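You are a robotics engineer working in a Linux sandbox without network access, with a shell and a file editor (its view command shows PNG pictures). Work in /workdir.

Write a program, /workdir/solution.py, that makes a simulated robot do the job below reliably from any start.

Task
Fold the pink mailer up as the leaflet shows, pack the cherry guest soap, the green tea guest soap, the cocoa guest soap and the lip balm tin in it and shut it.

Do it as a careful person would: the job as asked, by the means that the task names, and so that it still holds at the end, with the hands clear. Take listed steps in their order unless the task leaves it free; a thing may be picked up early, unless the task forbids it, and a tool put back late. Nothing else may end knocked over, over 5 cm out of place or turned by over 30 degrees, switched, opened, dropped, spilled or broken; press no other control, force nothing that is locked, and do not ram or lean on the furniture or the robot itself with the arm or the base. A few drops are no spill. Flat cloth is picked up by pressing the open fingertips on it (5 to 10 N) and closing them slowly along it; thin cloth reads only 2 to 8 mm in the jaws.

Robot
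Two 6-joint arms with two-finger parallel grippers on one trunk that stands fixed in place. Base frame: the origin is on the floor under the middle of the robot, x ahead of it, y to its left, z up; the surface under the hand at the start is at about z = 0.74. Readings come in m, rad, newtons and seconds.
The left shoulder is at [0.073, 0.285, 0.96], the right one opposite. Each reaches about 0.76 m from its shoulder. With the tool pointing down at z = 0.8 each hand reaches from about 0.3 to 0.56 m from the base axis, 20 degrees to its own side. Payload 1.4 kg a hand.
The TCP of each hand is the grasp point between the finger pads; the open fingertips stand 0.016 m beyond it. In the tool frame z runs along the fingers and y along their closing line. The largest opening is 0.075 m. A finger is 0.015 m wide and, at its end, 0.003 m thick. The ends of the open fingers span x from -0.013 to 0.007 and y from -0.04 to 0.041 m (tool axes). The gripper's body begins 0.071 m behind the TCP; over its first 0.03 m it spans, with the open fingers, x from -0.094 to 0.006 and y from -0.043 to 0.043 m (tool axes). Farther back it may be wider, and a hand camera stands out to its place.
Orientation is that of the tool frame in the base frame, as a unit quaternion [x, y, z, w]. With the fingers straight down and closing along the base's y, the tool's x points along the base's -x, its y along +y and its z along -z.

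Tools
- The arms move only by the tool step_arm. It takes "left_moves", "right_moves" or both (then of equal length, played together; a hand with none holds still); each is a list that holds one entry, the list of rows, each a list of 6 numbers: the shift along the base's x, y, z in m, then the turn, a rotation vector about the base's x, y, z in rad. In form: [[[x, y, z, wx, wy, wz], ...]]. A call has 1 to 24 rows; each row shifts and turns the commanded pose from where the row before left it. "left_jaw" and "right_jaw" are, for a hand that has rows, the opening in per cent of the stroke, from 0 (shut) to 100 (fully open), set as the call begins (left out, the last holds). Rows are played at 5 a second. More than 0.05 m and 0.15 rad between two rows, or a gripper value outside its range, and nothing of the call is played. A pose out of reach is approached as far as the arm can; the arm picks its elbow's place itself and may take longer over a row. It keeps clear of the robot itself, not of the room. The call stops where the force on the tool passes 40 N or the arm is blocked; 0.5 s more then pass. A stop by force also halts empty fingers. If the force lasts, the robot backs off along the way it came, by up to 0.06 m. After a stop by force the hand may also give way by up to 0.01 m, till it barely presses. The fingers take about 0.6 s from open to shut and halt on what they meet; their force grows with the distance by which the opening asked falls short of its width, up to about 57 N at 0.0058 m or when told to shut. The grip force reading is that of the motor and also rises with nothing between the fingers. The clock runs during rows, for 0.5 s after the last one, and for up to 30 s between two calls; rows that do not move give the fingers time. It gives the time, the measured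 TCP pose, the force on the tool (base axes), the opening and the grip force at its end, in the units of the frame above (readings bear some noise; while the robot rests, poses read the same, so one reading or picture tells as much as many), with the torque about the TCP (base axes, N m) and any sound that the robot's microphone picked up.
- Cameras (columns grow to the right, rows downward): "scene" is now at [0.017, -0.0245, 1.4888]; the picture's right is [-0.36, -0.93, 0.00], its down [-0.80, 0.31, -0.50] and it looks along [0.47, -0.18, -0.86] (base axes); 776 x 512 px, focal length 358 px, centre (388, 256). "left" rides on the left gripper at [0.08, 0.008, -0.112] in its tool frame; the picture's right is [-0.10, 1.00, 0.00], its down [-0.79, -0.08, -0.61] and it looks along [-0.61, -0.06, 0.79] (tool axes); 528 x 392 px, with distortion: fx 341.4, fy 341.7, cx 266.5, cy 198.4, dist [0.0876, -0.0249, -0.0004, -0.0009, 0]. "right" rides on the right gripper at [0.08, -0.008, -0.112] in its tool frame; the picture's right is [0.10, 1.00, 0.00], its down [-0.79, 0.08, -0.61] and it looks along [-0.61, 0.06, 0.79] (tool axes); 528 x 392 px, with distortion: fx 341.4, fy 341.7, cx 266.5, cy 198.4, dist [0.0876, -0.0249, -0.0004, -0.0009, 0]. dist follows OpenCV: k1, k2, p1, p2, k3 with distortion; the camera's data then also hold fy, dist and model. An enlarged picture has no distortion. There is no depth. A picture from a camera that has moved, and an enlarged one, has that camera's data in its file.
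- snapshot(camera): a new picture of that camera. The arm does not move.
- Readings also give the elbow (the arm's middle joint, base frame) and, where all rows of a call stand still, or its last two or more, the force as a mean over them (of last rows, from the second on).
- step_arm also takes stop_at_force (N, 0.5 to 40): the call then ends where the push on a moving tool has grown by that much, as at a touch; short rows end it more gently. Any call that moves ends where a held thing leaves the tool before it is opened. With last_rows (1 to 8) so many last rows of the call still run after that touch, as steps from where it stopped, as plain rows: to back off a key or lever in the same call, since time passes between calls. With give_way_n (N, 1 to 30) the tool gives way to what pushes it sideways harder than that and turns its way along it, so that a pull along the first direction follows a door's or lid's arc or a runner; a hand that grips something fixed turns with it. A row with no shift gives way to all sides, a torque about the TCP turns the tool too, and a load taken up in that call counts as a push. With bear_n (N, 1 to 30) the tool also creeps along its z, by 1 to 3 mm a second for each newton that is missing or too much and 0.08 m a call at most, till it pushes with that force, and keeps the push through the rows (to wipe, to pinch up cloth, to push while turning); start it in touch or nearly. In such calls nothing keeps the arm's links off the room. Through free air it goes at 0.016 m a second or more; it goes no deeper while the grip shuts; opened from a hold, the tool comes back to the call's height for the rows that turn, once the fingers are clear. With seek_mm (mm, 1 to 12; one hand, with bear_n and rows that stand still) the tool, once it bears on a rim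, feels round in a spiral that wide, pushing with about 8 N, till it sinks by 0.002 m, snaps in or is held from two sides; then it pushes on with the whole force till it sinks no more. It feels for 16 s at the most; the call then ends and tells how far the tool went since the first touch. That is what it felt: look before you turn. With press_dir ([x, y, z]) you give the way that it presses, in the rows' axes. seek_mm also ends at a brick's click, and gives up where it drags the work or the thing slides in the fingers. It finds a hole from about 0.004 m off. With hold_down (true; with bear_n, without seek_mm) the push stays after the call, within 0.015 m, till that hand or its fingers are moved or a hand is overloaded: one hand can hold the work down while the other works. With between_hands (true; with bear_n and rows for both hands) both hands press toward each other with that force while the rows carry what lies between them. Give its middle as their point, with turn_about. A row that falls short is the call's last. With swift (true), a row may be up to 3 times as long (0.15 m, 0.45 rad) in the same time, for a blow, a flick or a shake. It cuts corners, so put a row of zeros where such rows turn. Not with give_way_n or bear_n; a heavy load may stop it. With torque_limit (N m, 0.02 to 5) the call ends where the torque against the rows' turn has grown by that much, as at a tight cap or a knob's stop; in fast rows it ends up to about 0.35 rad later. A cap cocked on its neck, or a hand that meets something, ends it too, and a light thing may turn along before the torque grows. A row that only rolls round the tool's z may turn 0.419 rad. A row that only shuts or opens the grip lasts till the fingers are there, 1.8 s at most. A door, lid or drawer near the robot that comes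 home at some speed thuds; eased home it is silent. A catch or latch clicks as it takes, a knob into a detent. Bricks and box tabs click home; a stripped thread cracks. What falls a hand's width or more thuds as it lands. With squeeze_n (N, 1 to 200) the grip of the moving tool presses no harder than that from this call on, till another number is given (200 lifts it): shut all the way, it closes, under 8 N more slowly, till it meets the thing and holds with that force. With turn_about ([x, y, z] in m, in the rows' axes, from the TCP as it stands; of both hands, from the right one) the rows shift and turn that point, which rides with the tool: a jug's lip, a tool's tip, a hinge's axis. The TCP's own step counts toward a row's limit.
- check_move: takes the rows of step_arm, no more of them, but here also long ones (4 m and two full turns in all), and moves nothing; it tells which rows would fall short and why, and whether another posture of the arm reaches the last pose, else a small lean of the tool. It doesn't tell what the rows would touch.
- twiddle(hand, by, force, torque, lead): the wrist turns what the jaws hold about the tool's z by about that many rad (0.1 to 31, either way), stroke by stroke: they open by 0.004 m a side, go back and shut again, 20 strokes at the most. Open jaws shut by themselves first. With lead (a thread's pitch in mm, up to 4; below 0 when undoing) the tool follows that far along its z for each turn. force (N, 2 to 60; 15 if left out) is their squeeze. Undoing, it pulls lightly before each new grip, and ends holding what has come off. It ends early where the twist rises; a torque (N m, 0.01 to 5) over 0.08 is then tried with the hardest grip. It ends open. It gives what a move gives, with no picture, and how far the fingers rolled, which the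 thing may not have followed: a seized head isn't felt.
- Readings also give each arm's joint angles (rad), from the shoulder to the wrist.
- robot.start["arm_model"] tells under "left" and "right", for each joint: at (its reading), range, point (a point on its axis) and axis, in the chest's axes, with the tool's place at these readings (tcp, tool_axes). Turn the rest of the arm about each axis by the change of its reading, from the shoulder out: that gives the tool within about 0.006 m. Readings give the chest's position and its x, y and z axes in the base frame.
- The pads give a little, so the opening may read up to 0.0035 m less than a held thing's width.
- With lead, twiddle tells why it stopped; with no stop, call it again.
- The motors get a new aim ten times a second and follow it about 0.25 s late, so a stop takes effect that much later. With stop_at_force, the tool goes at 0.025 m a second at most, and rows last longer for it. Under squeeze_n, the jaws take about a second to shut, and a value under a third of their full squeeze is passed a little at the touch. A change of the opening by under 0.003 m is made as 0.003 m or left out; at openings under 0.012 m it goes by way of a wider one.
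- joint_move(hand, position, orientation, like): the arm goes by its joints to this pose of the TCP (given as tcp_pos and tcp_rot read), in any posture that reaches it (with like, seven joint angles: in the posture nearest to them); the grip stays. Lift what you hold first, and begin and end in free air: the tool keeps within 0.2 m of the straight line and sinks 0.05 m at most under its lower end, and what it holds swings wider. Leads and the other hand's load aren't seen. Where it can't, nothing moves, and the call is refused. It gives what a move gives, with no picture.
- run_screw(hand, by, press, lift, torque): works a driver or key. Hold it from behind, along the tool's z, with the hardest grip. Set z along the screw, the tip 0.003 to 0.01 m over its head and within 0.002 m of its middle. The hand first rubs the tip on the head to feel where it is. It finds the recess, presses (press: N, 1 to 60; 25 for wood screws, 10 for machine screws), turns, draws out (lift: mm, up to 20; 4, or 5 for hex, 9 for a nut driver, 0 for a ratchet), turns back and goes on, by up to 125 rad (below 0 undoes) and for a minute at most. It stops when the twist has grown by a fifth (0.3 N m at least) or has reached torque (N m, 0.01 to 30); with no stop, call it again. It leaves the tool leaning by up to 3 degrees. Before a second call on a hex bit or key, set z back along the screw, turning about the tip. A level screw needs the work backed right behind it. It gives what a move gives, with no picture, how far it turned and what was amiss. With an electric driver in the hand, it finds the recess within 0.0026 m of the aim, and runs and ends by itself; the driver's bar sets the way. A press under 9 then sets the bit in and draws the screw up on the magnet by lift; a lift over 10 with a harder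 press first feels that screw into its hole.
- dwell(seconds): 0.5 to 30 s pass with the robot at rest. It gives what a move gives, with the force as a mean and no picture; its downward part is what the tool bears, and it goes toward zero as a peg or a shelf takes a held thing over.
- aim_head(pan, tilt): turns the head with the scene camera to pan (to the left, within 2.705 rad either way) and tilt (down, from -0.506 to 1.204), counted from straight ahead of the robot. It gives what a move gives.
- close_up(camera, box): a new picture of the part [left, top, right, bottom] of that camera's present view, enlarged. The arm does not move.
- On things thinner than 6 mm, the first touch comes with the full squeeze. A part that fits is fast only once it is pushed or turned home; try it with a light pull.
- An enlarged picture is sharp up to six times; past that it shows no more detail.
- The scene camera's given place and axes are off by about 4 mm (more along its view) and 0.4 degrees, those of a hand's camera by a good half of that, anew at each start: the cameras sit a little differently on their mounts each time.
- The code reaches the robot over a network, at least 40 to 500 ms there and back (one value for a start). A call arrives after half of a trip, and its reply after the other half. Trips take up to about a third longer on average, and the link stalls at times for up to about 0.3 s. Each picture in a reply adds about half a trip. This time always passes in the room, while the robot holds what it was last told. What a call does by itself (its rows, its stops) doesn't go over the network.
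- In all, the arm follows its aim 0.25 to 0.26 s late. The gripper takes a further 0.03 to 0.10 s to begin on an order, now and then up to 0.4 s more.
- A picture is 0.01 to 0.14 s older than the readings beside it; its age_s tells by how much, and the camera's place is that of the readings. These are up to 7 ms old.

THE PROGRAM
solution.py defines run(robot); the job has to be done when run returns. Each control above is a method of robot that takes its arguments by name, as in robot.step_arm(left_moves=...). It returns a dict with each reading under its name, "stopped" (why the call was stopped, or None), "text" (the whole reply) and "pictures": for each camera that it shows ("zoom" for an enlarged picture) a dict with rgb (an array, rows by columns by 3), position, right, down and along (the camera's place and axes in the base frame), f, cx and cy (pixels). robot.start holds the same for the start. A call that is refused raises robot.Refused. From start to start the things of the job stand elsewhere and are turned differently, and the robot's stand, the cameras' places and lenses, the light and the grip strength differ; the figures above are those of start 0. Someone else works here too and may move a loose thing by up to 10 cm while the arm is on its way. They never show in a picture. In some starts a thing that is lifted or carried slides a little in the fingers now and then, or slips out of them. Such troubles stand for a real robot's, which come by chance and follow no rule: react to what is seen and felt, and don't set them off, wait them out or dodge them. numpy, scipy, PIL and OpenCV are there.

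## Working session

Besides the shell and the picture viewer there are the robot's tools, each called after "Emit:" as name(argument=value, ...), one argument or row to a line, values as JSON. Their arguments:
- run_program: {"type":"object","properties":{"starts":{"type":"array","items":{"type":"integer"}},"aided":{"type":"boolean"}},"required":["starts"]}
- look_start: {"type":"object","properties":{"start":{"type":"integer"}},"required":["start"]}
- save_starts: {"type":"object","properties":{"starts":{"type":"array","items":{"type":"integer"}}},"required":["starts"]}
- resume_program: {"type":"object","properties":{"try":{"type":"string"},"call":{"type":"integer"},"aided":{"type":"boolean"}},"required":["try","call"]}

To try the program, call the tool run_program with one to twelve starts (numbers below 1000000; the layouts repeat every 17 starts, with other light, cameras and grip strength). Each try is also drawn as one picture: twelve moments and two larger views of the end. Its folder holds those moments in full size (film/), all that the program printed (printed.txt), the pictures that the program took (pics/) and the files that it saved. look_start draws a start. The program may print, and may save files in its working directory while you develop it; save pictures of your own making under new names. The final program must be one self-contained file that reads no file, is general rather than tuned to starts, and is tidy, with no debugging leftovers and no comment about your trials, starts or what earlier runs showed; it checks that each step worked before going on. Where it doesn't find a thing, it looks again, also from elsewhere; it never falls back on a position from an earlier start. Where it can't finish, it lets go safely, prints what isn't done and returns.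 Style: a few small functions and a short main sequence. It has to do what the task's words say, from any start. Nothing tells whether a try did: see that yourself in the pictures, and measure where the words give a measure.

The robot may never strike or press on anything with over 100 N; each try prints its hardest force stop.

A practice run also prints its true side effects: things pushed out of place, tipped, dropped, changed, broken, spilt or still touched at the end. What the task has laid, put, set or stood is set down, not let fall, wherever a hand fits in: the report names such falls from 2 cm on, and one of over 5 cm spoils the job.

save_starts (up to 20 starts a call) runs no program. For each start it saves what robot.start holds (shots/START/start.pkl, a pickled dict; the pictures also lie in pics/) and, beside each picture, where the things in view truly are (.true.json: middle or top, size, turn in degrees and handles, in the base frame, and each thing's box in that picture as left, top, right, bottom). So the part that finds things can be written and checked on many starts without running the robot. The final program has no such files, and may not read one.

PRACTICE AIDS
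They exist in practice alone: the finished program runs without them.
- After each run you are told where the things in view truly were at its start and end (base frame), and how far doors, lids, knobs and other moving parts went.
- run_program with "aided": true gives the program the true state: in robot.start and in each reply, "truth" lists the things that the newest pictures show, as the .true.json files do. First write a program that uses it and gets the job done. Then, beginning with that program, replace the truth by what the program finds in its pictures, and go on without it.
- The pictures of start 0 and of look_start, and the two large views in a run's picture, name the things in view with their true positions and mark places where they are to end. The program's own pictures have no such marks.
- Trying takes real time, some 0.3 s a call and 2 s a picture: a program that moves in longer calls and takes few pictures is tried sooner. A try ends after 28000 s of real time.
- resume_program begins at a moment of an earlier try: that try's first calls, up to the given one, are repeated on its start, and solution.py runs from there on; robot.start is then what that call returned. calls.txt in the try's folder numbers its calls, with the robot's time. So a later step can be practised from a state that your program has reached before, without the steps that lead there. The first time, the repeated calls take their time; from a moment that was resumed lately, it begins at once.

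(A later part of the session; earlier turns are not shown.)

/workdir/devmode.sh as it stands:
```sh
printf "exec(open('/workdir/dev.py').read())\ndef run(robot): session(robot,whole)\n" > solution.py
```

```bash
cd /workdir; bash devmode.sh
```

```text
(no output)
```

Emit:
run_program(
  starts=[209,206,212,215,218,219,220,221,222,226],
  aided=true,
)

```text
start 209: the program ran to its end; ended at 639 s after 390 calls; force stops 0; side effects: none; picture: runs/165_start209/film.png
truly, at the start (base frame, m): pink mailer middle [0.294, -0.122, 0.741], turned -90.0 degrees; cherry guest soap middle [0.338, 0.173, 0.757], turned 7.0 degrees; pink mailer inside top [0.298, -0.122, 0.743], turned -90.0 degrees; green tea guest soap middle [0.326, 0.273, 0.757], turned 7.0 degrees; cocoa guest soap middle [0.441, -0.498, 0.757], turned 71.0 degrees; lip balm tin middle [0.346, -0.466, 0.757], turned 71.0 degrees; pink mailer left outer wall middle [0.294, 0.013, 0.741], turned to 0.0 degrees (shut 90.0, open 0.0); pink mailer left wall top middle [0.295, 0.048, 0.741], turned to 0.0 degrees (shut 90.0, open 0.0); pink mailer left front ear middle [0.2, 0.007, 0.741], turned to -0.0 degrees (shut 90.0, open 0.0); pink mailer left inner wall middle [0.295, 0.082, 0.741], turned to 0.0 degrees (shut 90.0, open 0.0); pink mailer left back ear middle [0.389, 0.006, 0.741], turned to 0.0 degrees (shut 90.0, open 0.0); pink mailer front wall middle [0.198, -0.121, 0.741], turned to 0.0 degrees (shut 90.0, open 0.0); pink mailer back wall middle [0.389, -0.122, 0.741], turned to -0.0 degrees (shut 90.0, open 0.0); pink mailer left lid wing middle [0.485, -0.007, 0.741], turned to 0.0 degrees (shut 90.0, open 0.0); order board middle [0.332, 0.223, 0.744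], turned 7.0 degrees; pink mailer lid middle [0.483, -0.123, 0.741], turned to 0.0 degrees (shut 90.0, open 0.0)
truly, at the end (base frame, m): pink mailer middle [0.365, -0.02, 0.741], turned -104.0 degrees; cherry guest soap middle [0.41, 0.019, 0.752], turned -10.0 degrees; pink mailer inside top [0.369, -0.021, 0.743], turned -104.0 degrees; green tea guest soap middle [0.348, -0.022, 0.752], turned -16.0 degrees; cocoa guest soap middle [0.439, -0.498, 0.757], turned 72.0 degrees; lip balm tin middle [0.346, -0.466, 0.757], turned 71.0 degrees; pink mailer left lid wing middle [0.456, 0.076, 0.868], turned to 1.4 degrees (shut 90.0, open 0.0); pink mailer tuck flap middle [0.43, -0.036, 0.957], turned to -1.0 degrees (shut 90.0, open 0.0); pink mailer left wall top middle [0.389, 0.077, 0.805], turned to 89.9 degrees (shut 90.0, open 0.0); pink mailer lid middle [0.429, -0.036, 0.867], turned to -0.3 degrees (shut 90.0, open 0.0); pink mailer right lid wing middle [0.401, -0.148, 0.868], turned to 1.2 degrees (shut 90.0, open 0.0); sample board middle [0.394, -0.482, 0.744], turned 71.0 degrees; pink mailer left outer wall middle [0.39, 0.08, 0.773], turned to 89.6 degrees (shut 90.0, open 0.0); pink mailer left inner wall middle [0.389, 0.073, 0.773], turned to 89.4 degrees (shut 90.0, open 0.0); pink mailer left back ear middle [0.424, 0.068, 0.772], turned to 89.6 degrees (shut 90.0, open 0.0); pink mailer front wall middle [0.303, -0.005, 0.773], turned to 89.1 degrees (shut 90.0, open 0.0)
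truly, parts that move: pink mailer left outer wall turns from 90 (shut) to 0 (open) degrees: 0 at the start, 0 to 90.4 on the way, 89.6 at the end; pink mailer left wall top turns from 90 (shut) to 0 (open) degrees: 0 at the start, -1.2 to 91.9 on the way, 89.9 at the end; pink mailer left front ear turns from 90 (shut) to 0 (open) degrees: -0 at the start, -0 to 155.1 on the way, 89.6 at the end; pink mailer left inner wall turns from 90 (shut) to 0 (open) degrees: 0 at the start, -1.2 to 109.2 on the way, 89.4 at the end; pink mailer left back ear turns from 90 (shut) to 0 (open) degrees: 0 at the start, -0.9 to 156.9 on the way, 89.6 at the end; pink mailer front wall turns from 90 (shut) to 0 (open) degrees: 0 at the start, 0 to 90.2 on the way, 89.1 at the end; pink mailer back wall turns from 90 (shut) to 0 (open) degrees: -0 at the start, -0 to 138 on the way, 89.5 at the end; pink mailer left lid wing turns from 90 (shut) to 0 (open) degrees: 0 at the start, 0 to 1.9 on the way, 1.4 at the end
Trouble: the right hand finds no clear way.
The right hand is not clear: the right hand finds no clear way.
Trouble: the right hand finds no clear way.

start 206: the program ran to its end; ended at 967 s after 531 calls; force stops 0; side effects: order board was pushed out of place; picture: runs/165_start206/film.png
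truly, at the start (base frame, m): pink mailer middle [0.305, -0.045, 0.741], turned -108.0 degrees; cherry guest soap middle [0.33, 0.339, 0.757], turned -121.0 degrees; pink mailer inside top [0.308, -0.046, 0.743], turned -108.0 degrees; green tea guest soap middle [0.415, 0.287, 0.757], turned -121.0 degrees; cocoa guest soap middle [0.363, -0.349, 0.757], turned 130.0 degrees; pink mailer right back ear middle [0.355, -0.196, 0.741], turned to 0.0 degrees (shut 90.0, open 0.0); pink mailer left outer wall middle [0.345, 0.084, 0.741], turned to 0.0 degrees (shut 90.0, open 0.0); pink mailer left wall top middle [0.356, 0.117, 0.741], turned to 0.0 degrees (shut 90.0, open 0.0); pink mailer left inner wall middle [0.366, 0.15, 0.741], turned to 0.0 degrees (shut 90.0, open 0.0); pink mailer left front ear middle [0.254, 0.107, 0.741], turned to -0.0 degrees (shut 90.0, open 0.0); pink mailer right outer wall middle [0.264, -0.173, 0.741], turned to 0.0 degrees (shut 90.0, open 0.0); pink mailer back wall middle [0.396, -0.074, 0.741], turned to -0.0 degrees (shut 90.0, open 0.0); pink mailer right lid wing middle [0.451, -0.212, 0.741], turned to 0.0 degrees (shut 90.0, open 0.0); pink mailer right wall top middle [0.253, -0.206, 0.741], turned to 0.0 degrees (shut 90.0, open 0.0); pink mailer left back ear middle [0.433, 0.049, 0.741], turned to 0.0 degrees (shut 90.0, open 0.0); pink mailer right inner wall middle [0.243, -0.239, 0.741], turned to 0.0 degrees (shut 90.0, open 0.0)
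truly, at the end (base frame, m): pink mailer middle [0.376, 0.009, 0.741], turned -84.0 degrees; cherry guest soap middle [0.402, 0.059, 0.752], turned -168.0 degrees; pink mailer inside top [0.38, 0.009, 0.743], turned -84.0 degrees; green tea guest soap middle [0.35, 0.019, 0.752], turned -172.0 degrees; order board middle [0.301, 0.329, 0.744], turned -150.0 degrees; sample board middle [0.325, -0.381, 0.744], turned 130.0 degrees; pink mailer left wall top middle [0.366, 0.108, 0.805], turned to 89.4 degrees (shut 90.0, open 0.0); pink mailer left outer wall middle [0.366, 0.112, 0.773], turned to 89.6 degrees (shut 90.0, open 0.0); pink mailer left front ear middle [0.331, 0.105, 0.772], turned to 89.6 degrees (shut 90.0, open 0.0); pink mailer left inner wall middle [0.367, 0.105, 0.774], turned to 89.9 degrees (shut 90.0, open 0.0); pink mailer left lid wing middle [0.367, 0.101, 0.779], turned to 89.1 degrees (shut 90.0, open 0.0); pink mailer left back ear middle [0.401, 0.112, 0.771], turned to 89.6 degrees (shut 90.0, open 0.0); pink mailer right wall top middle [0.386, -0.091, 0.805], turned to 90.2 degrees (shut 90.0, open 0.0); pink mailer right outer wall middle [0.386, -0.094, 0.773], turned to 89.6 degrees (shut 90.0, open 0.0); pink mailer right inner wall middle [0.385, -0.087, 0.773], turned to 89.2 degrees (shut 90.0, open 0.0); pink mailer right lid wing middle [0.385, -0.083, 0.779], turned to 89.1 degrees (shut 90.0, open 0.0)
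truly, parts that move: pink mailer right back ear turns from 90 (shut) to 0 (open) degrees: 0 at the start, -6.8 to 158.5 on the way, 89.6 at the end; pink mailer left outer wall turns from 90 (shut) to 0 (open) degrees: 0 at the start, 0 to 90.5 on the way, 89.6 at the end; pink mailer left wall top turns from 90 (shut) to 0 (open) degrees: 0 at the start, 0 to 91.3 on the way, 89.4 at the end; pink mailer left inner wall turns from 90 (shut) to 0 (open) degrees: 0 at the start, 0 to 122.5 on the way, 89.9 at the end; pink mailer left front ear turns from 90 (shut) to 0 (open) degrees: -0 at the start, -0 to 158 on the way, 89.6 at the end; pink mailer right outer wall turns from 90 (shut) to 0 (open) degrees: 0 at the start, 0 to 90.4 on the way, 89.6 at the end; pink mailer back wall turns from 90 (shut) to 0 (open) degrees: -0 at the start, -0 to 139.2 on the way, 91.2 at the end; pink mailer right lid wing turns from 90 (shut) to 0 (open) degrees: 0 at the start, -0.6 to 146.9 on the way, 89.1 at the end
Trouble: the green tea soap has slipped out.

start 212: the program ran to its end; ended at 931 s after 553 calls; force stops 0; side effects: none; picture: runs/165_start212/film.png
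truly, at the start (base frame, m): pink mailer middle [0.317, -0.068, 0.741], turned -85.0 degrees; cherry guest soap middle [0.292, 0.235, 0.757], turned -107.0 degrees; pink mailer inside top [0.321, -0.067, 0.743], turned -85.0 degrees; green tea guest soap middle [0.388, 0.206, 0.757], turned -107.0 degrees; cocoa guest soap middle [0.401, -0.453, 0.757], turned 67.0 degrees; pink mailer left outer wall middle [0.306, 0.067, 0.741], turned to 0.0 degrees (shut 90.0, open 0.0); pink mailer left wall top middle [0.303, 0.102, 0.741], turned to 0.0 degrees (shut 90.0, open 0.0); pink mailer right inner wall middle [0.334, -0.271, 0.741], turned to 0.0 degrees (shut 90.0, open 0.0); pink mailer left inner wall middle [0.3, 0.136, 0.741], turned to 0.0 degrees (shut 90.0, open 0.0); pink mailer left back ear middle [0.4, 0.068, 0.741], turned to 0.0 degrees (shut 90.0, open 0.0); pink mailer right wall top middle [0.331, -0.237, 0.741], turned to 0.0 degrees (shut 90.0, open 0.0); pink mailer right outer wall middle [0.329, -0.202, 0.741], turned to 0.0 degrees (shut 90.0, open 0.0); pink mailer left front ear middle [0.212, 0.052, 0.741], turned to -0.0 degrees (shut 90.0, open 0.0); sample board middle [0.355, -0.434, 0.744], turned 67.0 degrees; pink mailer right back ear middle [0.422, -0.188, 0.741], turned to 0.0 degrees (shut 90.0, open 0.0); order board middle [0.34, 0.221, 0.744], turned -107.0 degrees
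truly, at the end (base frame, m): pink mailer middle [0.375, -0.058, 0.741], turned -105.0 degrees; cherry guest soap middle [0.416, -0.019, 0.752], turned 169.0 degrees; pink mailer inside top [0.379, -0.059, 0.743], turned -105.0 degrees; green tea guest soap middle [0.358, -0.041, 0.752], turned 161.0 degrees; sample board middle [0.355, -0.434, 0.744], turned 67.0 degrees; pink mailer right wall top middle [0.349, -0.155, 0.805], turned to 89.1 degrees (shut 90.0, open 0.0); order board middle [0.34, 0.221, 0.744], turned -107.0 degrees; pink mailer right outer wall middle [0.349, -0.158, 0.773], turned to 89.6 degrees (shut 90.0, open 0.0); pink mailer right back ear middle [0.383, -0.164, 0.771], turned to 89.6 degrees (shut 90.0, open 0.0); pink mailer right lid wing middle [0.351, -0.148, 0.779], turned to 89.1 degrees (shut 90.0, open 0.0); pink mailer lid middle [0.375, -0.058, 0.802], turned to 91.0 degrees (shut 90.0, open 0.0); pink mailer back wall middle [0.436, -0.074, 0.773], turned to 91.2 degrees (shut 90.0, open 0.0); pink mailer tuck flap middle [0.316, -0.043, 0.772], turned to 88.7 degrees (shut 90.0, open 0.0); pink mailer front wall middle [0.313, -0.042, 0.773], turned to 89.2 degrees (shut 90.0, open 0.0); pink mailer left wall top middle [0.401, 0.039, 0.804], turned to 90.6 degrees (shut 90.0, open 0.0); pink mailer left outer wall middle [0.401, 0.042, 0.773], turned to 89.6 degrees (shut 90.0, open 0.0)
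truly, parts that move: pink mailer left outer wall turns from 90 (shut) to 0 (open) degrees: 0 at the start, 0 to 90.4 on the way, 89.6 at the end; pink mailer left wall top turns from 90 (shut) to 0 (open) degrees: 0 at the start, 0 to 98.5 on the way, 90.6 at the end; pink mailer right inner wall turns from 90 (shut) to 0 (open) degrees: 0 at the start, -0.1 to 105.8 on the way, 90.2 at the end; pink mailer left inner wall turns from 90 (shut) to 0 (open) degrees: 0 at the start, 0 to 105.6 on the way, 88.7 at the end; pink mailer left back ear turns from 90 (shut) to 0 (open) degrees: 0 at the start, -0.9 to 157.1 on the way, 89.6 at the end; pink mailer right wall top turns from 90 (shut) to 0 (open) degrees: 0 at the start, 0 to 98.2 on the way, 89.1 at the end; pink mailer right outer wall turns from 90 (shut) to 0 (open) degrees: 0 at the start, 0 to 90.4 on the way, 89.6 at the end; pink mailer left front ear turns from 90 (shut) to 0 (open) degrees: -0 at the start, -0 to 154.1 on the way, 89.6 at the end
Trouble: the green tea soap has slipped out.
Trouble: the cocoa soap has slipped out.

start 215: the program ran to its end; ended at 775 s after 435 calls; force stops 0; side effects: none; picture: runs/165_start215/film.png
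truly, at the start (base frame, m): pink mailer middle [0.396, -0.042, 0.741], turned -115.0 degrees; cherry guest soap middle [0.328, 0.274, 0.757], turned -89.0 degrees; pink mailer inside top [0.4, -0.044, 0.743], turned -115.0 degrees; green tea guest soap middle [0.428, 0.276, 0.757], turned -89.0 degrees; cocoa guest soap middle [0.321, -0.35, 0.757], turned -90.0 degrees; lip balm tin middle [0.421, -0.35, 0.757], turned -90.0 degrees; pink mailer right inner wall middle [0.308, -0.227, 0.741], turned to 0.0 degrees (shut 90.0, open 0.0); pink mailer right wall top middle [0.323, -0.196, 0.741], turned to 0.0 degrees (shut 90.0, open 0.0); pink mailer right back ear middle [0.426, -0.199, 0.741], turned to 0.0 degrees (shut 90.0, open 0.0); pink mailer right outer wall middle [0.338, -0.164, 0.741], turned to 0.0 degrees (shut 90.0, open 0.0); sample board middle [0.371, -0.35, 0.744], turned -90.0 degrees; pink mailer right lid wing middle [0.519, -0.228, 0.741], turned to 0.0 degrees (shut 90.0, open 0.0); pink mailer front wall middle [0.31, -0.002, 0.741], turned to 0.0 degrees (shut 90.0, open 0.0); pink mailer right front ear middle [0.256, -0.118, 0.741], turned to -0.0 degrees (shut 90.0, open 0.0); pink mailer left front ear middle [0.366, 0.114, 0.741], turned to -0.0 degrees (shut 90.0, open 0.0); pink mailer back wall middle [0.482, -0.083, 0.741], turned to -0.0 degrees (shut 90.0, open 0.0)
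truly, at the end (base frame, m): pink mailer middle [0.409, -0.045, 0.741], turned -99.0 degrees; cherry guest soap middle [0.447, -0.004, 0.752], turned 178.0 degrees; pink mailer inside top [0.413, -0.045, 0.743], turned -99.0 degrees; green tea guest soap middle [0.388, -0.032, 0.752], turned 171.0 degrees; sample board middle [0.371, -0.35, 0.744], turned -90.0 degrees; order board middle [0.378, 0.275, 0.744], turned -89.0 degrees; pink mailer right wall top middle [0.393, -0.143, 0.805], turned to 89.3 degrees (shut 90.0, open 0.0); pink mailer right front ear middle [0.358, -0.138, 0.772], turned to 89.6 degrees (shut 90.0, open 0.0); pink mailer right outer wall middle [0.392, -0.147, 0.773], turned to 89.6 degrees (shut 90.0, open 0.0); pink mailer right inner wall middle [0.394, -0.14, 0.774], turned to 90.0 degrees (shut 90.0, open 0.0); pink mailer right lid wing middle [0.394, -0.136, 0.779], turned to 89.1 degrees (shut 90.0, open 0.0); pink mailer right back ear middle [0.427, -0.149, 0.771], turned to 89.6 degrees (shut 90.0, open 0.0); pink mailer left front ear middle [0.389, 0.06, 0.772], turned to 89.6 degrees (shut 90.0, open 0.0); pink mailer left wall top middle [0.424, 0.054, 0.804], turned to 90.7 degrees (shut 90.0, open 0.0); pink mailer lid middle [0.409, -0.045, 0.802], turned to 90.9 degrees (shut 90.0, open 0.0); pink mailer left outer wall middle [0.425, 0.058, 0.773], turned to 89.6 degrees (shut 90.0, open 0.0)
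truly, parts that move: pink mailer right inner wall turns from 90 (shut) to 0 (open) degrees: 0 at the start, 0 to 110.1 on the way, 90 at the end; pink mailer right wall top turns from 90 (shut) to 0 (open) degrees: 0 at the start, 0 to 98.2 on the way, 89.3 at the end; pink mailer right back ear turns from 90 (shut) to 0 (open) degrees: 0 at the start, -2 to 152.4 on the way, 89.6 at the end; pink mailer right outer wall turns from 90 (shut) to 0 (open) degrees: 0 at the start, 0 to 90.4 on the way, 89.6 at the end; pink mailer right lid wing turns from 90 (shut) to 0 (open) degrees: 0 at the start, 0 to 143.2 on the way, 89.1 at the end; pink mailer front wall turns from 90 (shut) to 0 (open) degrees: 0 at the start, 0 to 90.4 on the way, 89.2 at the end; pink mailer right front ear turns from 90 (shut) to 0 (open) degrees: -0 at the start, -0 to 160.5 on the way, 89.6 at the end; pink mailer left front ear turns from 90 (shut) to 0 (open) degrees: -0 at the start, -0 to 157.3 on the way, 89.6 at the end

start 218: the program ran to its end; ended at 816 s after 451 calls; force stops 0; side effects: none; picture: runs/165_start218/film.png
truly, at the start (base frame, m): pink mailer middle [0.412, -0.109, 0.741], turned -109.0 degrees; cherry guest soap middle [0.509, 0.232, 0.757], turned 64.0 degrees; pink mailer inside top [0.416, -0.11, 0.743], turned -109.0 degrees; green tea guest soap middle [0.419, 0.276, 0.757], turned 64.0 degrees; cocoa guest soap middle [0.371, -0.4, 0.757], turned -90.0 degrees; lip balm tin middle [0.471, -0.4, 0.757], turned -90.0 degrees; pink mailer right outer wall middle [0.367, -0.236, 0.741], turned to 0.0 degrees (shut 90.0, open 0.0); pink mailer right front ear middle [0.28, -0.199, 0.741], turned to -0.0 degrees (shut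 90.0, open 0.0); pink mailer right wall top middle [0.356, -0.269, 0.741], turned to 0.0 degrees (shut 90.0, open 0.0); pink mailer right inner wall middle [0.344, -0.302, 0.741], turned to 0.0 degrees (shut 90.0, open 0.0); pink mailer front wall middle [0.322, -0.077, 0.741], turned to 0.0 degrees (shut 90.0, open 0.0); pink mailer right back ear middle [0.458, -0.261, 0.741], turned to 0.0 degrees (shut 90.0, open 0.0); pink mailer left front ear middle [0.365, 0.044, 0.741], turned to -0.0 degrees (shut 90.0, open 0.0); pink mailer back wall middle [0.502, -0.14, 0.741], turned to -0.0 degrees (shut 90.0, open 0.0); pink mailer left outer wall middle [0.456, 0.019, 0.741], turned to 0.0 degrees (shut 90.0, open 0.0); sample board middle [0.421, -0.4, 0.744], turned -90.0 degrees
truly, at the end (base frame, m): pink mailer middle [0.38, -0.05, 0.741], turned -100.0 degrees; cherry guest soap middle [0.415, -0.004, 0.752], turned -12.0 degrees; pink mailer inside top [0.384, -0.05, 0.743], turned -100.0 degrees; green tea guest soap middle [0.364, -0.036, 0.752], turned -10.0 degrees; sample board middle [0.421, -0.4, 0.744], turned -90.0 degrees; pink mailer right wall top middle [0.363, -0.149, 0.805], turned to 89.7 degrees (shut 90.0, open 0.0); pink mailer right outer wall middle [0.363, -0.152, 0.773], turned to 89.6 degrees (shut 90.0, open 0.0); pink mailer right front ear middle [0.328, -0.142, 0.772], turned to 89.6 degrees (shut 90.0, open 0.0); pink mailer right lid wing middle [0.364, -0.141, 0.779], turned to 89.1 degrees (shut 90.0, open 0.0); order board middle [0.464, 0.254, 0.744], turned 64.0 degrees; pink mailer right back ear middle [0.397, -0.154, 0.771], turned to 89.6 degrees (shut 90.0, open 0.0); pink mailer lid middle [0.381, -0.05, 0.802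], turned to 91.0 degrees (shut 90.0, open 0.0); pink mailer left wall top middle [0.397, 0.049, 0.805], turned to 90.3 degrees (shut 90.0, open 0.0); pink mailer left front ear middle [0.362, 0.055, 0.772], turned to 89.6 degrees (shut 90.0, open 0.0); pink mailer front wall middle [0.317, -0.039, 0.773], turned to 89.2 degrees (shut 90.0, open 0.0); pink mailer tuck flap middle [0.32, -0.039, 0.772], turned to 88.7 degrees (shut 90.0, open 0.0)
truly, parts that move: pink mailer right outer wall turns from 90 (shut) to 0 (open) degrees: 0 at the start, 0 to 90.4 on the way, 89.6 at the end; pink mailer right front ear turns from 90 (shut) to 0 (open) degrees: -0 at the start, -0 to 158.5 on the way, 89.6 at the end; pink mailer right wall top turns from 90 (shut) to 0 (open) degrees: 0 at the start, 0 to 98.3 on the way, 89.7 at the end; pink mailer right inner wall turns from 90 (shut) to 0 (open) degrees: 0 at the start, 0 to 107.1 on the way, 89.6 at the end; pink mailer front wall turns from 90 (shut) to 0 (open) degrees: 0 at the start, 0 to 90 on the way, 89.2 at the end; pink mailer right back ear turns from 90 (shut) to 0 (open) degrees: 0 at the start, -3.1 to 154.7 on the way, 89.6 at the end; pink mailer left front ear turns from 90 (shut) to 0 (open) degrees: -0 at the start, -0 to 150.7 on the way, 89.6 at the end; pink mailer back wall turns from 90 (shut) to 0 (open) degrees: -0 at the start, -0 to 136.6 on the way, 91.2 at the end

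start 219: the program ran to its end; ended at 781 s after 455 calls; force stops 0; side effects: none; picture: runs/165_start219/film.png
truly, at the start (base frame, m): pink mailer middle [0.446, -0.094, 0.741], turned -62.0 degrees; cherry guest soap middle [0.39, 0.283, 0.757], turned -99.0 degrees; pink mailer inside top [0.45, -0.092, 0.743], turned -62.0 degrees; green tea guest soap middle [0.488, 0.267, 0.757], turned -99.0 degrees; cocoa guest soap middle [0.371, -0.4, 0.757], turned -90.0 degrees; lip balm tin middle [0.471, -0.4, 0.757], turned -90.0 degrees; pink mailer left inner wall middle [0.35, 0.086, 0.741], turned to 0.0 degrees (shut 90.0, open 0.0); pink mailer left wall top middle [0.366, 0.056, 0.741], turned to 0.0 degrees (shut 90.0, open 0.0); pink mailer left outer wall middle [0.382, 0.025, 0.741], turned to 0.0 degrees (shut 90.0, open 0.0); pink mailer left front ear middle [0.302, -0.025, 0.741], turned to -0.0 degrees (shut 90.0, open 0.0); pink mailer left back ear middle [0.469, 0.064, 0.741], turned to 0.0 degrees (shut 90.0, open 0.0); pink mailer right front ear middle [0.424, -0.252, 0.741], turned to -0.0 degrees (shut 90.0, open 0.0); pink mailer front wall middle [0.362, -0.139, 0.741], turned to 0.0 degrees (shut 90.0, open 0.0); order board middle [0.439, 0.275, 0.744], turned -99.0 degrees; pink mailer left lid wing middle [0.56, 0.098, 0.741], turned to 0.0 degrees (shut 90.0, open 0.0); pink mailer back wall middle [0.531, -0.049, 0.741], turned to -0.0 degrees (shut 90.0, open 0.0)
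truly, at the end (base frame, m): pink mailer middle [0.389, -0.07, 0.741], turned -100.0 degrees; cherry guest soap middle [0.435, -0.024, 0.752], turned 171.0 degrees; pink mailer inside top [0.393, -0.071, 0.743], turned -100.0 degrees; green tea guest soap middle [0.376, -0.051, 0.752], turned 164.0 degrees; sample board middle [0.421, -0.4, 0.744], turned -90.0 degrees; pink mailer right wall top middle [0.372, -0.169, 0.804], turned to 90.7 degrees (shut 90.0, open 0.0); order board middle [0.439, 0.275, 0.744], turned -99.0 degrees; pink mailer right front ear middle [0.337, -0.163, 0.772], turned to 89.6 degrees (shut 90.0, open 0.0); pink mailer right outer wall middle [0.371, -0.172, 0.773], turned to 89.6 degrees (shut 90.0, open 0.0); pink mailer right lid wing middle [0.373, -0.161, 0.779], turned to 89.1 degrees (shut 90.0, open 0.0); pink mailer right inner wall middle [0.372, -0.165, 0.773], turned to 88.6 degrees (shut 90.0, open 0.0); pink mailer lid middle [0.389, -0.07, 0.802], turned to 90.9 degrees (shut 90.0, open 0.0); pink mailer front wall middle [0.325, -0.059, 0.773], turned to 89.2 degrees (shut 90.0, open 0.0); pink mailer tuck flap middle [0.328, -0.06, 0.772], turned to 88.7 degrees (shut 90.0, open 0.0); pink mailer back wall middle [0.451, -0.081, 0.773], turned to 91.2 degrees (shut 90.0, open 0.0); pink mailer left wall top middle [0.406, 0.029, 0.805], turned to 90.1 degrees (shut 90.0, open 0.0)
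truly, parts that move: pink mailer left inner wall turns from 90 (shut) to 0 (open) degrees: 0 at the start, 0 to 107 on the way, 89.3 at the end; pink mailer left wall top turns from 90 (shut) to 0 (open) degrees: 0 at the start, -0.1 to 98.4 on the way, 90.1 at the end; pink mailer left outer wall turns from 90 (shut) to 0 (open) degrees: 0 at the start, 0 to 90.4 on the way, 89.6 at the end; pink mailer left front ear turns from 90 (shut) to 0 (open) degrees: -0 at the start, -0 to 152.7 on the way, 89.6 at the end; pink mailer left back ear turns from 90 (shut) to 0 (open) degrees: 0 at the start, -5.9 to 161 on the way, 89.6 at the end; pink mailer right front ear turns from 90 (shut) to 0 (open) degrees: -0 at the start, -0 to 153.9 on the way, 89.6 at the end; pink mailer front wall turns from 90 (shut) to 0 (open) degrees: 0 at the start, 0 to 91.8 on the way, 89.2 at the end; pink mailer left lid wing turns from 90 (shut) to 0 (open) degrees: 0 at the start, 0 to 139.5 on the way, 89.1 at the end

start 220: the program ran to its end; ended at 764 s after 448 calls; force stops 0; side effects: order board was pushed out of place; picture: runs/165_start220/film.png
truly, at the start (base frame, m): pink mailer middle [0.442, -0.138, 0.741], turned -94.0 degrees; cherry guest soap middle [0.439, 0.205, 0.757], turned -110.0 degrees; pink mailer inside top [0.446, -0.138, 0.743], turned -94.0 degrees; green tea guest soap middle [0.533, 0.172, 0.757], turned -110.0 degrees; cocoa guest soap middle [0.421, -0.45, 0.757], turned -90.0 degrees; lip balm tin middle [0.521, -0.45, 0.757], turned -90.0 degrees; pink mailer right front ear middle [0.339, -0.259, 0.741], turned to -0.0 degrees (shut 90.0, open 0.0); pink mailer left front ear middle [0.358, -0.003,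 0.741], turned to -0.0 degrees (shut 90.0, open 0.0); pink mailer front wall middle [0.347, -0.131, 0.741], turned to 0.0 degrees (shut 90.0, open 0.0); pink mailer right outer wall middle [0.432, -0.273, 0.741], turned to 0.0 degrees (shut 90.0, open 0.0); pink mailer right wall top middle [0.43, -0.308, 0.741], turned to 0.0 degrees (shut 90.0, open 0.0); pink mailer right inner wall middle [0.427, -0.342, 0.741], turned to 0.0 degrees (shut 90.0, open 0.0); pink mailer left wall top middle [0.455, 0.031, 0.741], turned to 0.0 degrees (shut 90.0, open 0.0); pink mailer left outer wall middle [0.452, -0.004, 0.741], turned to 0.0 degrees (shut 90.0, open 0.0); pink mailer left inner wall middle [0.458, 0.065, 0.741], turned to 0.0 degrees (shut 90.0, open 0.0); pink mailer right back ear middle [0.527, -0.273, 0.741], turned to 0.0 degrees (shut 90.0, open 0.0)
truly, at the end (base frame, m): pink mailer middle [0.404, -0.066, 0.741], turned -100.0 degrees; cherry guest soap middle [0.443, -0.021, 0.752], turned 175.0 degrees; pink mailer inside top [0.408, -0.067, 0.743], turned -100.0 degrees; order board middle [0.36, 0.22, 0.744], turned -156.0 degrees; pink mailer right wall top middle [0.386, -0.165, 0.805], turned to 89.8 degrees (shut 90.0, open 0.0); pink mailer right front ear middle [0.351, -0.158, 0.772], turned to 89.6 degrees (shut 90.0, open 0.0); pink mailer right outer wall middle [0.386, -0.168, 0.773], turned to 89.6 degrees (shut 90.0, open 0.0); pink mailer right lid wing middle [0.388, -0.157, 0.779], turned to 89.1 degrees (shut 90.0, open 0.0); pink mailer right inner wall middle [0.387, -0.161, 0.774], turned to 89.5 degrees (shut 90.0, open 0.0); sample board middle [0.471, -0.45, 0.744], turned -90.0 degrees; pink mailer right back ear middle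 [0.42, -0.171, 0.771], turned to 89.6 degrees (shut 90.0, open 0.0); pink mailer lid middle [0.404, -0.066, 0.802], turned to 90.9 degrees (shut 90.0, open 0.0); pink mailer front wall middle [0.341, -0.055, 0.773], turned to 89.2 degrees (shut 90.0, open 0.0); pink mailer tuck flap middle [0.344, -0.055, 0.772], turned to 88.7 degrees (shut 90.0, open 0.0); pink mailer left front ear middle [0.387, 0.039, 0.772], turned to 89.6 degrees (shut 90.0, open 0.0); pink mailer left wall top middle [0.422, 0.032, 0.805], turned to 90.2 degrees (shut 90.0, open 0.0)
truly, parts that move: pink mailer right front ear turns from 90 (shut) to 0 (open) degrees: -0 at the start, -0 to 156.2 on the way, 89.6 at the end; pink mailer left front ear turns from 90 (shut) to 0 (open) degrees: -0 at the start, -0 to 151.8 on the way, 89.6 at the end; pink mailer front wall turns from 90 (shut) to 0 (open) degrees: 0 at the start, 0 to 89.5 on the way, 89.2 at the end; pink mailer right outer wall turns from 90 (shut) to 0 (open) degrees: 0 at the start, 0 to 90.4 on the way, 89.6 at the end; pink mailer right wall top turns from 90 (shut) to 0 (open) degrees: 0 at the start, 0 to 98.1 on the way, 89.8 at the end; pink mailer right inner wall turns from 90 (shut) to 0 (open) degrees: 0 at the start, 0 to 108.6 on the way, 89.5 at the end; pink mailer left wall top turns from 90 (shut) to 0 (open) degrees: 0 at the start, 0 to 93.6 on the way, 90.2 at the end; pink mailer left outer wall turns from 90 (shut) to 0 (open) degrees: 0 at the start, 0 to 90.4 on the way, 89.6 at the end

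start 221: the program ran to its end; ended at 813 s after 511 calls; force stops 0; side effects: none; picture: runs/165_start221/film.png
truly, at the start (base frame, m): pink mailer middle [0.461, -0.183, 0.741], turned -96.0 degrees; cherry guest soap middle [0.39, 0.135, 0.757], turned -88.0 degrees; pink mailer inside top [0.465, -0.183, 0.743], turned -96.0 degrees; green tea guest soap middle [0.489, 0.139, 0.757], turned -88.0 degrees; cocoa guest soap middle [0.352, -0.506, 0.757], turned -110.0 degrees; lip balm tin middle [0.446, -0.54, 0.757], turned -110.0 degrees; pink mailer right front ear middle [0.354, -0.301, 0.741], turned to -0.0 degrees (shut 90.0, open 0.0); pink mailer left front ear middle [0.38, -0.045, 0.741], turned to -0.0 degrees (shut 90.0, open 0.0); pink mailer front wall middle [0.366, -0.173, 0.741], turned to 0.0 degrees (shut 90.0, open 0.0); pink mailer right outer wall middle [0.448, -0.317, 0.741], turned to 0.0 degrees (shut 90.0, open 0.0); pink mailer right wall top middle [0.444, -0.352, 0.741], turned to 0.0 degrees (shut 90.0, open 0.0); pink mailer right inner wall middle [0.441, -0.386, 0.741], turned to 0.0 degrees (shut 90.0, open 0.0); pink mailer left outer wall middle [0.474, -0.048, 0.741], turned to 0.0 degrees (shut 90.0, open 0.0); pink mailer left wall top middle [0.478, -0.014, 0.741], turned to 0.0 degrees (shut 90.0, open 0.0); pink mailer left inner wall middle [0.481, 0.021, 0.741], turned to 0.0 degrees (shut 90.0, open 0.0); order board middle [0.439, 0.137, 0.744], turned -88.0 degrees
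truly, at the end (base frame, m): pink mailer middle [0.387, -0.066, 0.741], turned -106.0 degrees; cherry guest soap middle [0.433, -0.028, 0.752], turned 159.0 degrees; pink mailer inside top [0.391, -0.067, 0.743], turned -106.0 degrees; green tea guest soap middle [0.374, -0.049, 0.752], turned 155.0 degrees; pink mailer right wall top middle [0.36, -0.162, 0.805], turned to 90.0 degrees (shut 90.0, open 0.0); pink mailer right outer wall middle [0.359, -0.165, 0.773], turned to 89.6 degrees (shut 90.0, open 0.0); pink mailer right lid wing middle [0.362, -0.155, 0.779], turned to 89.1 degrees (shut 90.0, open 0.0); pink mailer right inner wall middle [0.361, -0.158, 0.773], turned to 89.3 degrees (shut 90.0, open 0.0); pink mailer right front ear middle [0.325, -0.152, 0.772], turned to 89.6 degrees (shut 90.0, open 0.0); pink mailer right back ear middle [0.393, -0.172, 0.771], turned to 89.6 degrees (shut 90.0, open 0.0); sample board middle [0.399, -0.523, 0.744], turned -110.0 degrees; order board middle [0.438, 0.14, 0.744], turned -86.0 degrees; pink mailer lid middle [0.387, -0.066, 0.802], turned to 91.0 degrees (shut 90.0, open 0.0); pink mailer tuck flap middle [0.328, -0.049, 0.772], turned to 88.6 degrees (shut 90.0, open 0.0); pink mailer front wall middle [0.325, -0.048, 0.773], turned to 89.2 degrees (shut 90.0, open 0.0); pink mailer back wall middle [0.448, -0.083, 0.773], turned to 91.1 degrees (shut 90.0, open 0.0)
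truly, parts that move: pink mailer right front ear turns from 90 (shut) to 0 (open) degrees: -0 at the start, -0 to 159.1 on the way, 89.6 at the end; pink mailer left front ear turns from 90 (shut) to 0 (open) degrees: -0 at the start, -0 to 152.7 on the way, 89.6 at the end; pink mailer front wall turns from 90 (shut) to 0 (open) degrees: 0 at the start, 0 to 90.3 on the way, 89.2 at the end; pink mailer right outer wall turns from 90 (shut) to 0 (open) degrees: 0 at the start, 0 to 90.4 on the way, 89.6 at the end; pink mailer right wall top turns from 90 (shut) to 0 (open) degrees: 0 at the start, 0 to 98.2 on the way, 90 at the end; pink mailer right inner wall turns from 90 (shut) to 0 (open) degrees: 0 at the start, 0 to 109.7 on the way, 89.3 at the end; pink mailer left outer wall turns from 90 (shut) to 0 (open) degrees: 0 at the start, 0 to 90.5 on the way, 89.6 at the end; pink mailer left wall top turns from 90 (shut) to 0 (open) degrees: 0 at the start, -0.2 to 91.5 on the way, 90.3 at the end
Trouble: the lid does not stay shut.
Trouble: the lid does not stay shut.
Trouble: the lid does not stay shut.

start 222: the program ran to its end; ended at 735 s after 458 calls; force stops 0; side effects: none; picture: runs/165_start222/film.png
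truly, at the start (base frame, m): pink mailer middle [0.461, 0.047, 0.741], turned -68.0 degrees; cherry guest soap middle [0.43, 0.373, 0.757], turned -103.0 degrees; pink mailer inside top [0.465, 0.048, 0.743], turned -68.0 degrees; green tea guest soap middle [0.527, 0.349, 0.757], turned -103.0 degrees; cocoa guest soap middle [0.421, -0.3, 0.757], turned -90.0 degrees; lip balm tin middle [0.521, -0.3, 0.757], turned -90.0 degrees; pink mailer left inner wall middle [0.384, 0.236, 0.741], turned to 0.0 degrees (shut 90.0, open 0.0); pink mailer left wall top middle [0.397, 0.204, 0.741], turned to 0.0 degrees (shut 90.0, open 0.0); pink mailer left front ear middle [0.325, 0.131, 0.741], turned to -0.0 degrees (shut 90.0, open 0.0); pink mailer left outer wall middle [0.41, 0.172, 0.741], turned to 0.0 degrees (shut 90.0, open 0.0); pink mailer right front ear middle [0.422, -0.108, 0.741], turned to -0.0 degrees (shut 90.0, open 0.0); pink mailer front wall middle [0.373, 0.011, 0.741], turned to 0.0 degrees (shut 90.0, open 0.0); pink mailer left back ear middle [0.5, 0.201, 0.741], turned to 0.0 degrees (shut 90.0, open 0.0); order board middle [0.479, 0.361, 0.744], turned -103.0 degrees; pink mailer right outer wall middle [0.512, -0.078, 0.741], turned to 0.0 degrees (shut 90.0, open 0.0); pink mailer right wall top middle [0.525, -0.111, 0.741], turned to 0.0 degrees (shut 90.0, open 0.0)
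truly, at the end (base frame, m): pink mailer middle [0.396, 0.03, 0.741], turned -85.0 degrees; cherry guest soap middle [0.425, 0.083, 0.752], turned -169.0 degrees; pink mailer inside top [0.4, 0.03, 0.743], turned -85.0 degrees; green tea guest soap middle [0.374, 0.041, 0.752], turned -177.0 degrees; order board middle [0.478, 0.361, 0.744], turned -103.0 degrees; pink mailer left wall top middle [0.388, 0.13, 0.805], turned to 90.3 degrees (shut 90.0, open 0.0); sample board middle [0.471, -0.3, 0.744], turned -90.0 degrees; pink mailer left front ear middle [0.352, 0.127, 0.772], turned to 89.6 degrees (shut 90.0, open 0.0); pink mailer left outer wall middle [0.387, 0.133, 0.773], turned to 89.6 degrees (shut 90.0, open 0.0); pink mailer left inner wall middle [0.388, 0.126, 0.773], turned to 89.1 degrees (shut 90.0, open 0.0); pink mailer left lid wing middle [0.388, 0.122, 0.779], turned to 89.0 degrees (shut 90.0, open 0.0); pink mailer left back ear middle [0.422, 0.132, 0.771], turned to 89.6 degrees (shut 90.0, open 0.0); pink mailer right wall top middle [0.404, -0.07, 0.804], turned to 90.7 degrees (shut 90.0, open 0.0); pink mailer right front ear middle [0.368, -0.073, 0.772], turned to 89.6 degrees (shut 90.0, open 0.0); pink mailer right outer wall middle [0.404, -0.073, 0.773], turned to 89.6 degrees (shut 90.0, open 0.0); pink mailer right inner wall middle [0.404, -0.066, 0.773], turned to 88.7 degrees (shut 90.0, open 0.0)
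truly, parts that move: pink mailer left inner wall turns from 90 (shut) to 0 (open) degrees: 0 at the start, -1.4 to 107.8 on the way, 89.1 at the end; pink mailer left wall top turns from 90 (shut) to 0 (open) degrees: 0 at the start, -1.4 to 98.3 on the way, 90.3 at the end; pink mailer left front ear turns from 90 (shut) to 0 (open) degrees: -0 at the start, -0 to 161.4 on the way, 89.6 at the end; pink mailer left outer wall turns from 90 (shut) to 0 (open) degrees: 0 at the start, 0 to 90.4 on the way, 89.6 at the end; pink mailer right front ear turns from 90 (shut) to 0 (open) degrees: -0 at the start, -0 to 149.3 on the way, 89.6 at the end; pink mailer front wall turns from 90 (shut) to 0 (open) degrees: 0 at the start, 0 to 89.6 on the way, 89.2 at the end; pink mailer left back ear turns from 90 (shut) to 0 (open) degrees: 0 at the start, -5.5 to 159.9 on the way, 89.6 at the end; pink mailer right outer wall turns from 90 (shut) to 0 (open) degrees: 0 at the start, 0 to 90.4 on the way, 89.6 at the end
Trouble: the green tea soap has slipped out.

start 226: the program ran to its end; ended at 823 s after 517 calls; force stops 0; side effects: none; picture: runs/165_start226/film.png
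truly, at the start (base frame, m): pink mailer middle [0.294, -0.122, 0.741], turned -90.0 degrees; cherry guest soap middle [0.338, 0.173, 0.757], turned 7.0 degrees; pink mailer inside top [0.298, -0.122, 0.743], turned -90.0 degrees; green tea guest soap middle [0.326, 0.273, 0.757], turned 7.0 degrees; cocoa guest soap middle [0.441, -0.498, 0.757], turned 71.0 degrees; lip balm tin middle [0.346, -0.466, 0.757], turned 71.0 degrees; pink mailer left outer wall middle [0.294, 0.013, 0.741], turned to 0.0 degrees (shut 90.0, open 0.0); pink mailer left wall top middle [0.295, 0.048, 0.741], turned to 0.0 degrees (shut 90.0, open 0.0); pink mailer left inner wall middle [0.295, 0.082, 0.741], turned to 0.0 degrees (shut 90.0, open 0.0); pink mailer left front ear middle [0.2, 0.007, 0.741], turned to -0.0 degrees (shut 90.0, open 0.0); pink mailer left back ear middle [0.389, 0.006, 0.741], turned to 0.0 degrees (shut 90.0, open 0.0); pink mailer right outer wall middle [0.293, -0.257, 0.741], turned to 0.0 degrees (shut 90.0, open 0.0); pink mailer front wall middle [0.198, -0.121, 0.741], turned to 0.0 degrees (shut 90.0, open 0.0); pink mailer right wall top middle [0.293, -0.292, 0.741], turned to 0.0 degrees (shut 90.0, open 0.0); pink mailer right inner wall middle [0.293, -0.326, 0.741], turned to 0.0 degrees (shut 90.0, open 0.0); pink mailer right back ear middle [0.387, -0.251, 0.741], turned to 0.0 degrees (shut 90.0, open 0.0)
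truly, at the end (base frame, m): pink mailer middle [0.372, -0.067, 0.741], turned -110.0 degrees; cherry guest soap middle [0.418, -0.03, 0.752], turned -15.0 degrees; pink mailer inside top [0.375, -0.068, 0.743], turned -110.0 degrees; green tea guest soap middle [0.348, -0.057, 0.752], turned -24.0 degrees; pink mailer right wall top middle [0.338, -0.161, 0.804], turned to 90.6 degrees (shut 90.0, open 0.0); order board middle [0.311, 0.218, 0.744], turned -5.0 degrees; pink mailer right outer wall middle [0.336, -0.164, 0.773], turned to 89.6 degrees (shut 90.0, open 0.0); pink mailer right back ear middle [0.37, -0.173, 0.771], turned to 89.6 degrees (shut 90.0, open 0.0); sample board middle [0.394, -0.482, 0.744], turned 71.0 degrees; pink mailer right lid wing middle [0.34, -0.154, 0.779], turned to 89.1 degrees (shut 90.0, open 0.0); pink mailer right inner wall middle [0.339, -0.157, 0.773], turned to 88.8 degrees (shut 90.0, open 0.0); pink mailer lid middle [0.372, -0.067, 0.802], turned to 90.9 degrees (shut 90.0, open 0.0); pink mailer back wall middle [0.431, -0.088, 0.773], turned to 91.2 degrees (shut 90.0, open 0.0); pink mailer tuck flap middle [0.314, -0.046, 0.772], turned to 88.7 degrees (shut 90.0, open 0.0); pink mailer front wall middle [0.311, -0.045, 0.773], turned to 89.2 degrees (shut 90.0, open 0.0); pink mailer left wall top middle [0.406, 0.027, 0.804], turned to 91.3 degrees (shut 90.0, open 0.0)
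truly, parts that move: pink mailer left outer wall turns from 90 (shut) to 0 (open) degrees: 0 at the start, 0 to 90.4 on the way, 89.6 at the end; pink mailer left wall top turns from 90 (shut) to 0 (open) degrees: 0 at the start, -1.4 to 98.2 on the way, 91.3 at the end; pink mailer left inner wall turns from 90 (shut) to 0 (open) degrees: 0 at the start, -1.3 to 105.3 on the way, 88.1 at the end; pink mailer left front ear turns from 90 (shut) to 0 (open) degrees: -0 at the start, -0.1 to 153.6 on the way, 89.6 at the end; pink mailer left back ear turns from 90 (shut) to 0 (open) degrees: 0 at the start, -0.9 to 158.2 on the way, 89.6 at the end; pink mailer right outer wall turns from 90 (shut) to 0 (open) degrees: 0 at the start, 0 to 90.4 on the way, 89.6 at the end; pink mailer front wall turns from 90 (shut) to 0 (open) degrees: 0 at the start, 0 to 89.4 on the way, 89.2 at the end; pink mailer right wall top turns from 90 (shut) to 0 (open) degrees: 0 at the start, -3.1 to 98.1 on the way, 90.6 at the end
```

```bash
cd /workdir; for s in 206 220 226 221 209; do echo "## $s"; grep -B1 "order\[\|sampl\[" runs/165_start$s/log.txt | cut -c1-170 | head -24; done
```

```text
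## 206
=== 225 raise_flap left t=380 real=791
226 arrive/travel l[-14 253 59]P[1 -1 -0] rbe=90 order[301 329 744 -60 0]
## 220
=== 203 raise_flap left t=340 real=709
204 arrive/travel l[-13 250 60]P[-1 2 1]  order[360 220 744 -66 0]
## 226
=== 255 raise_flap left t=386 real=813
256 arrive/travel l[-13 250 60]P[0 2 2]  order[311 218 744 85 0]
## 221
## 209
   place r [409 -34 12] -> [364 -19 -12] 1.2 [14 49 20 99] [30 151 37 99] rim 25
303 park/travel l[-118 322 97]P[-1 0 -2]w39.6/0 F=89 order[305 215 744 81 0]
```

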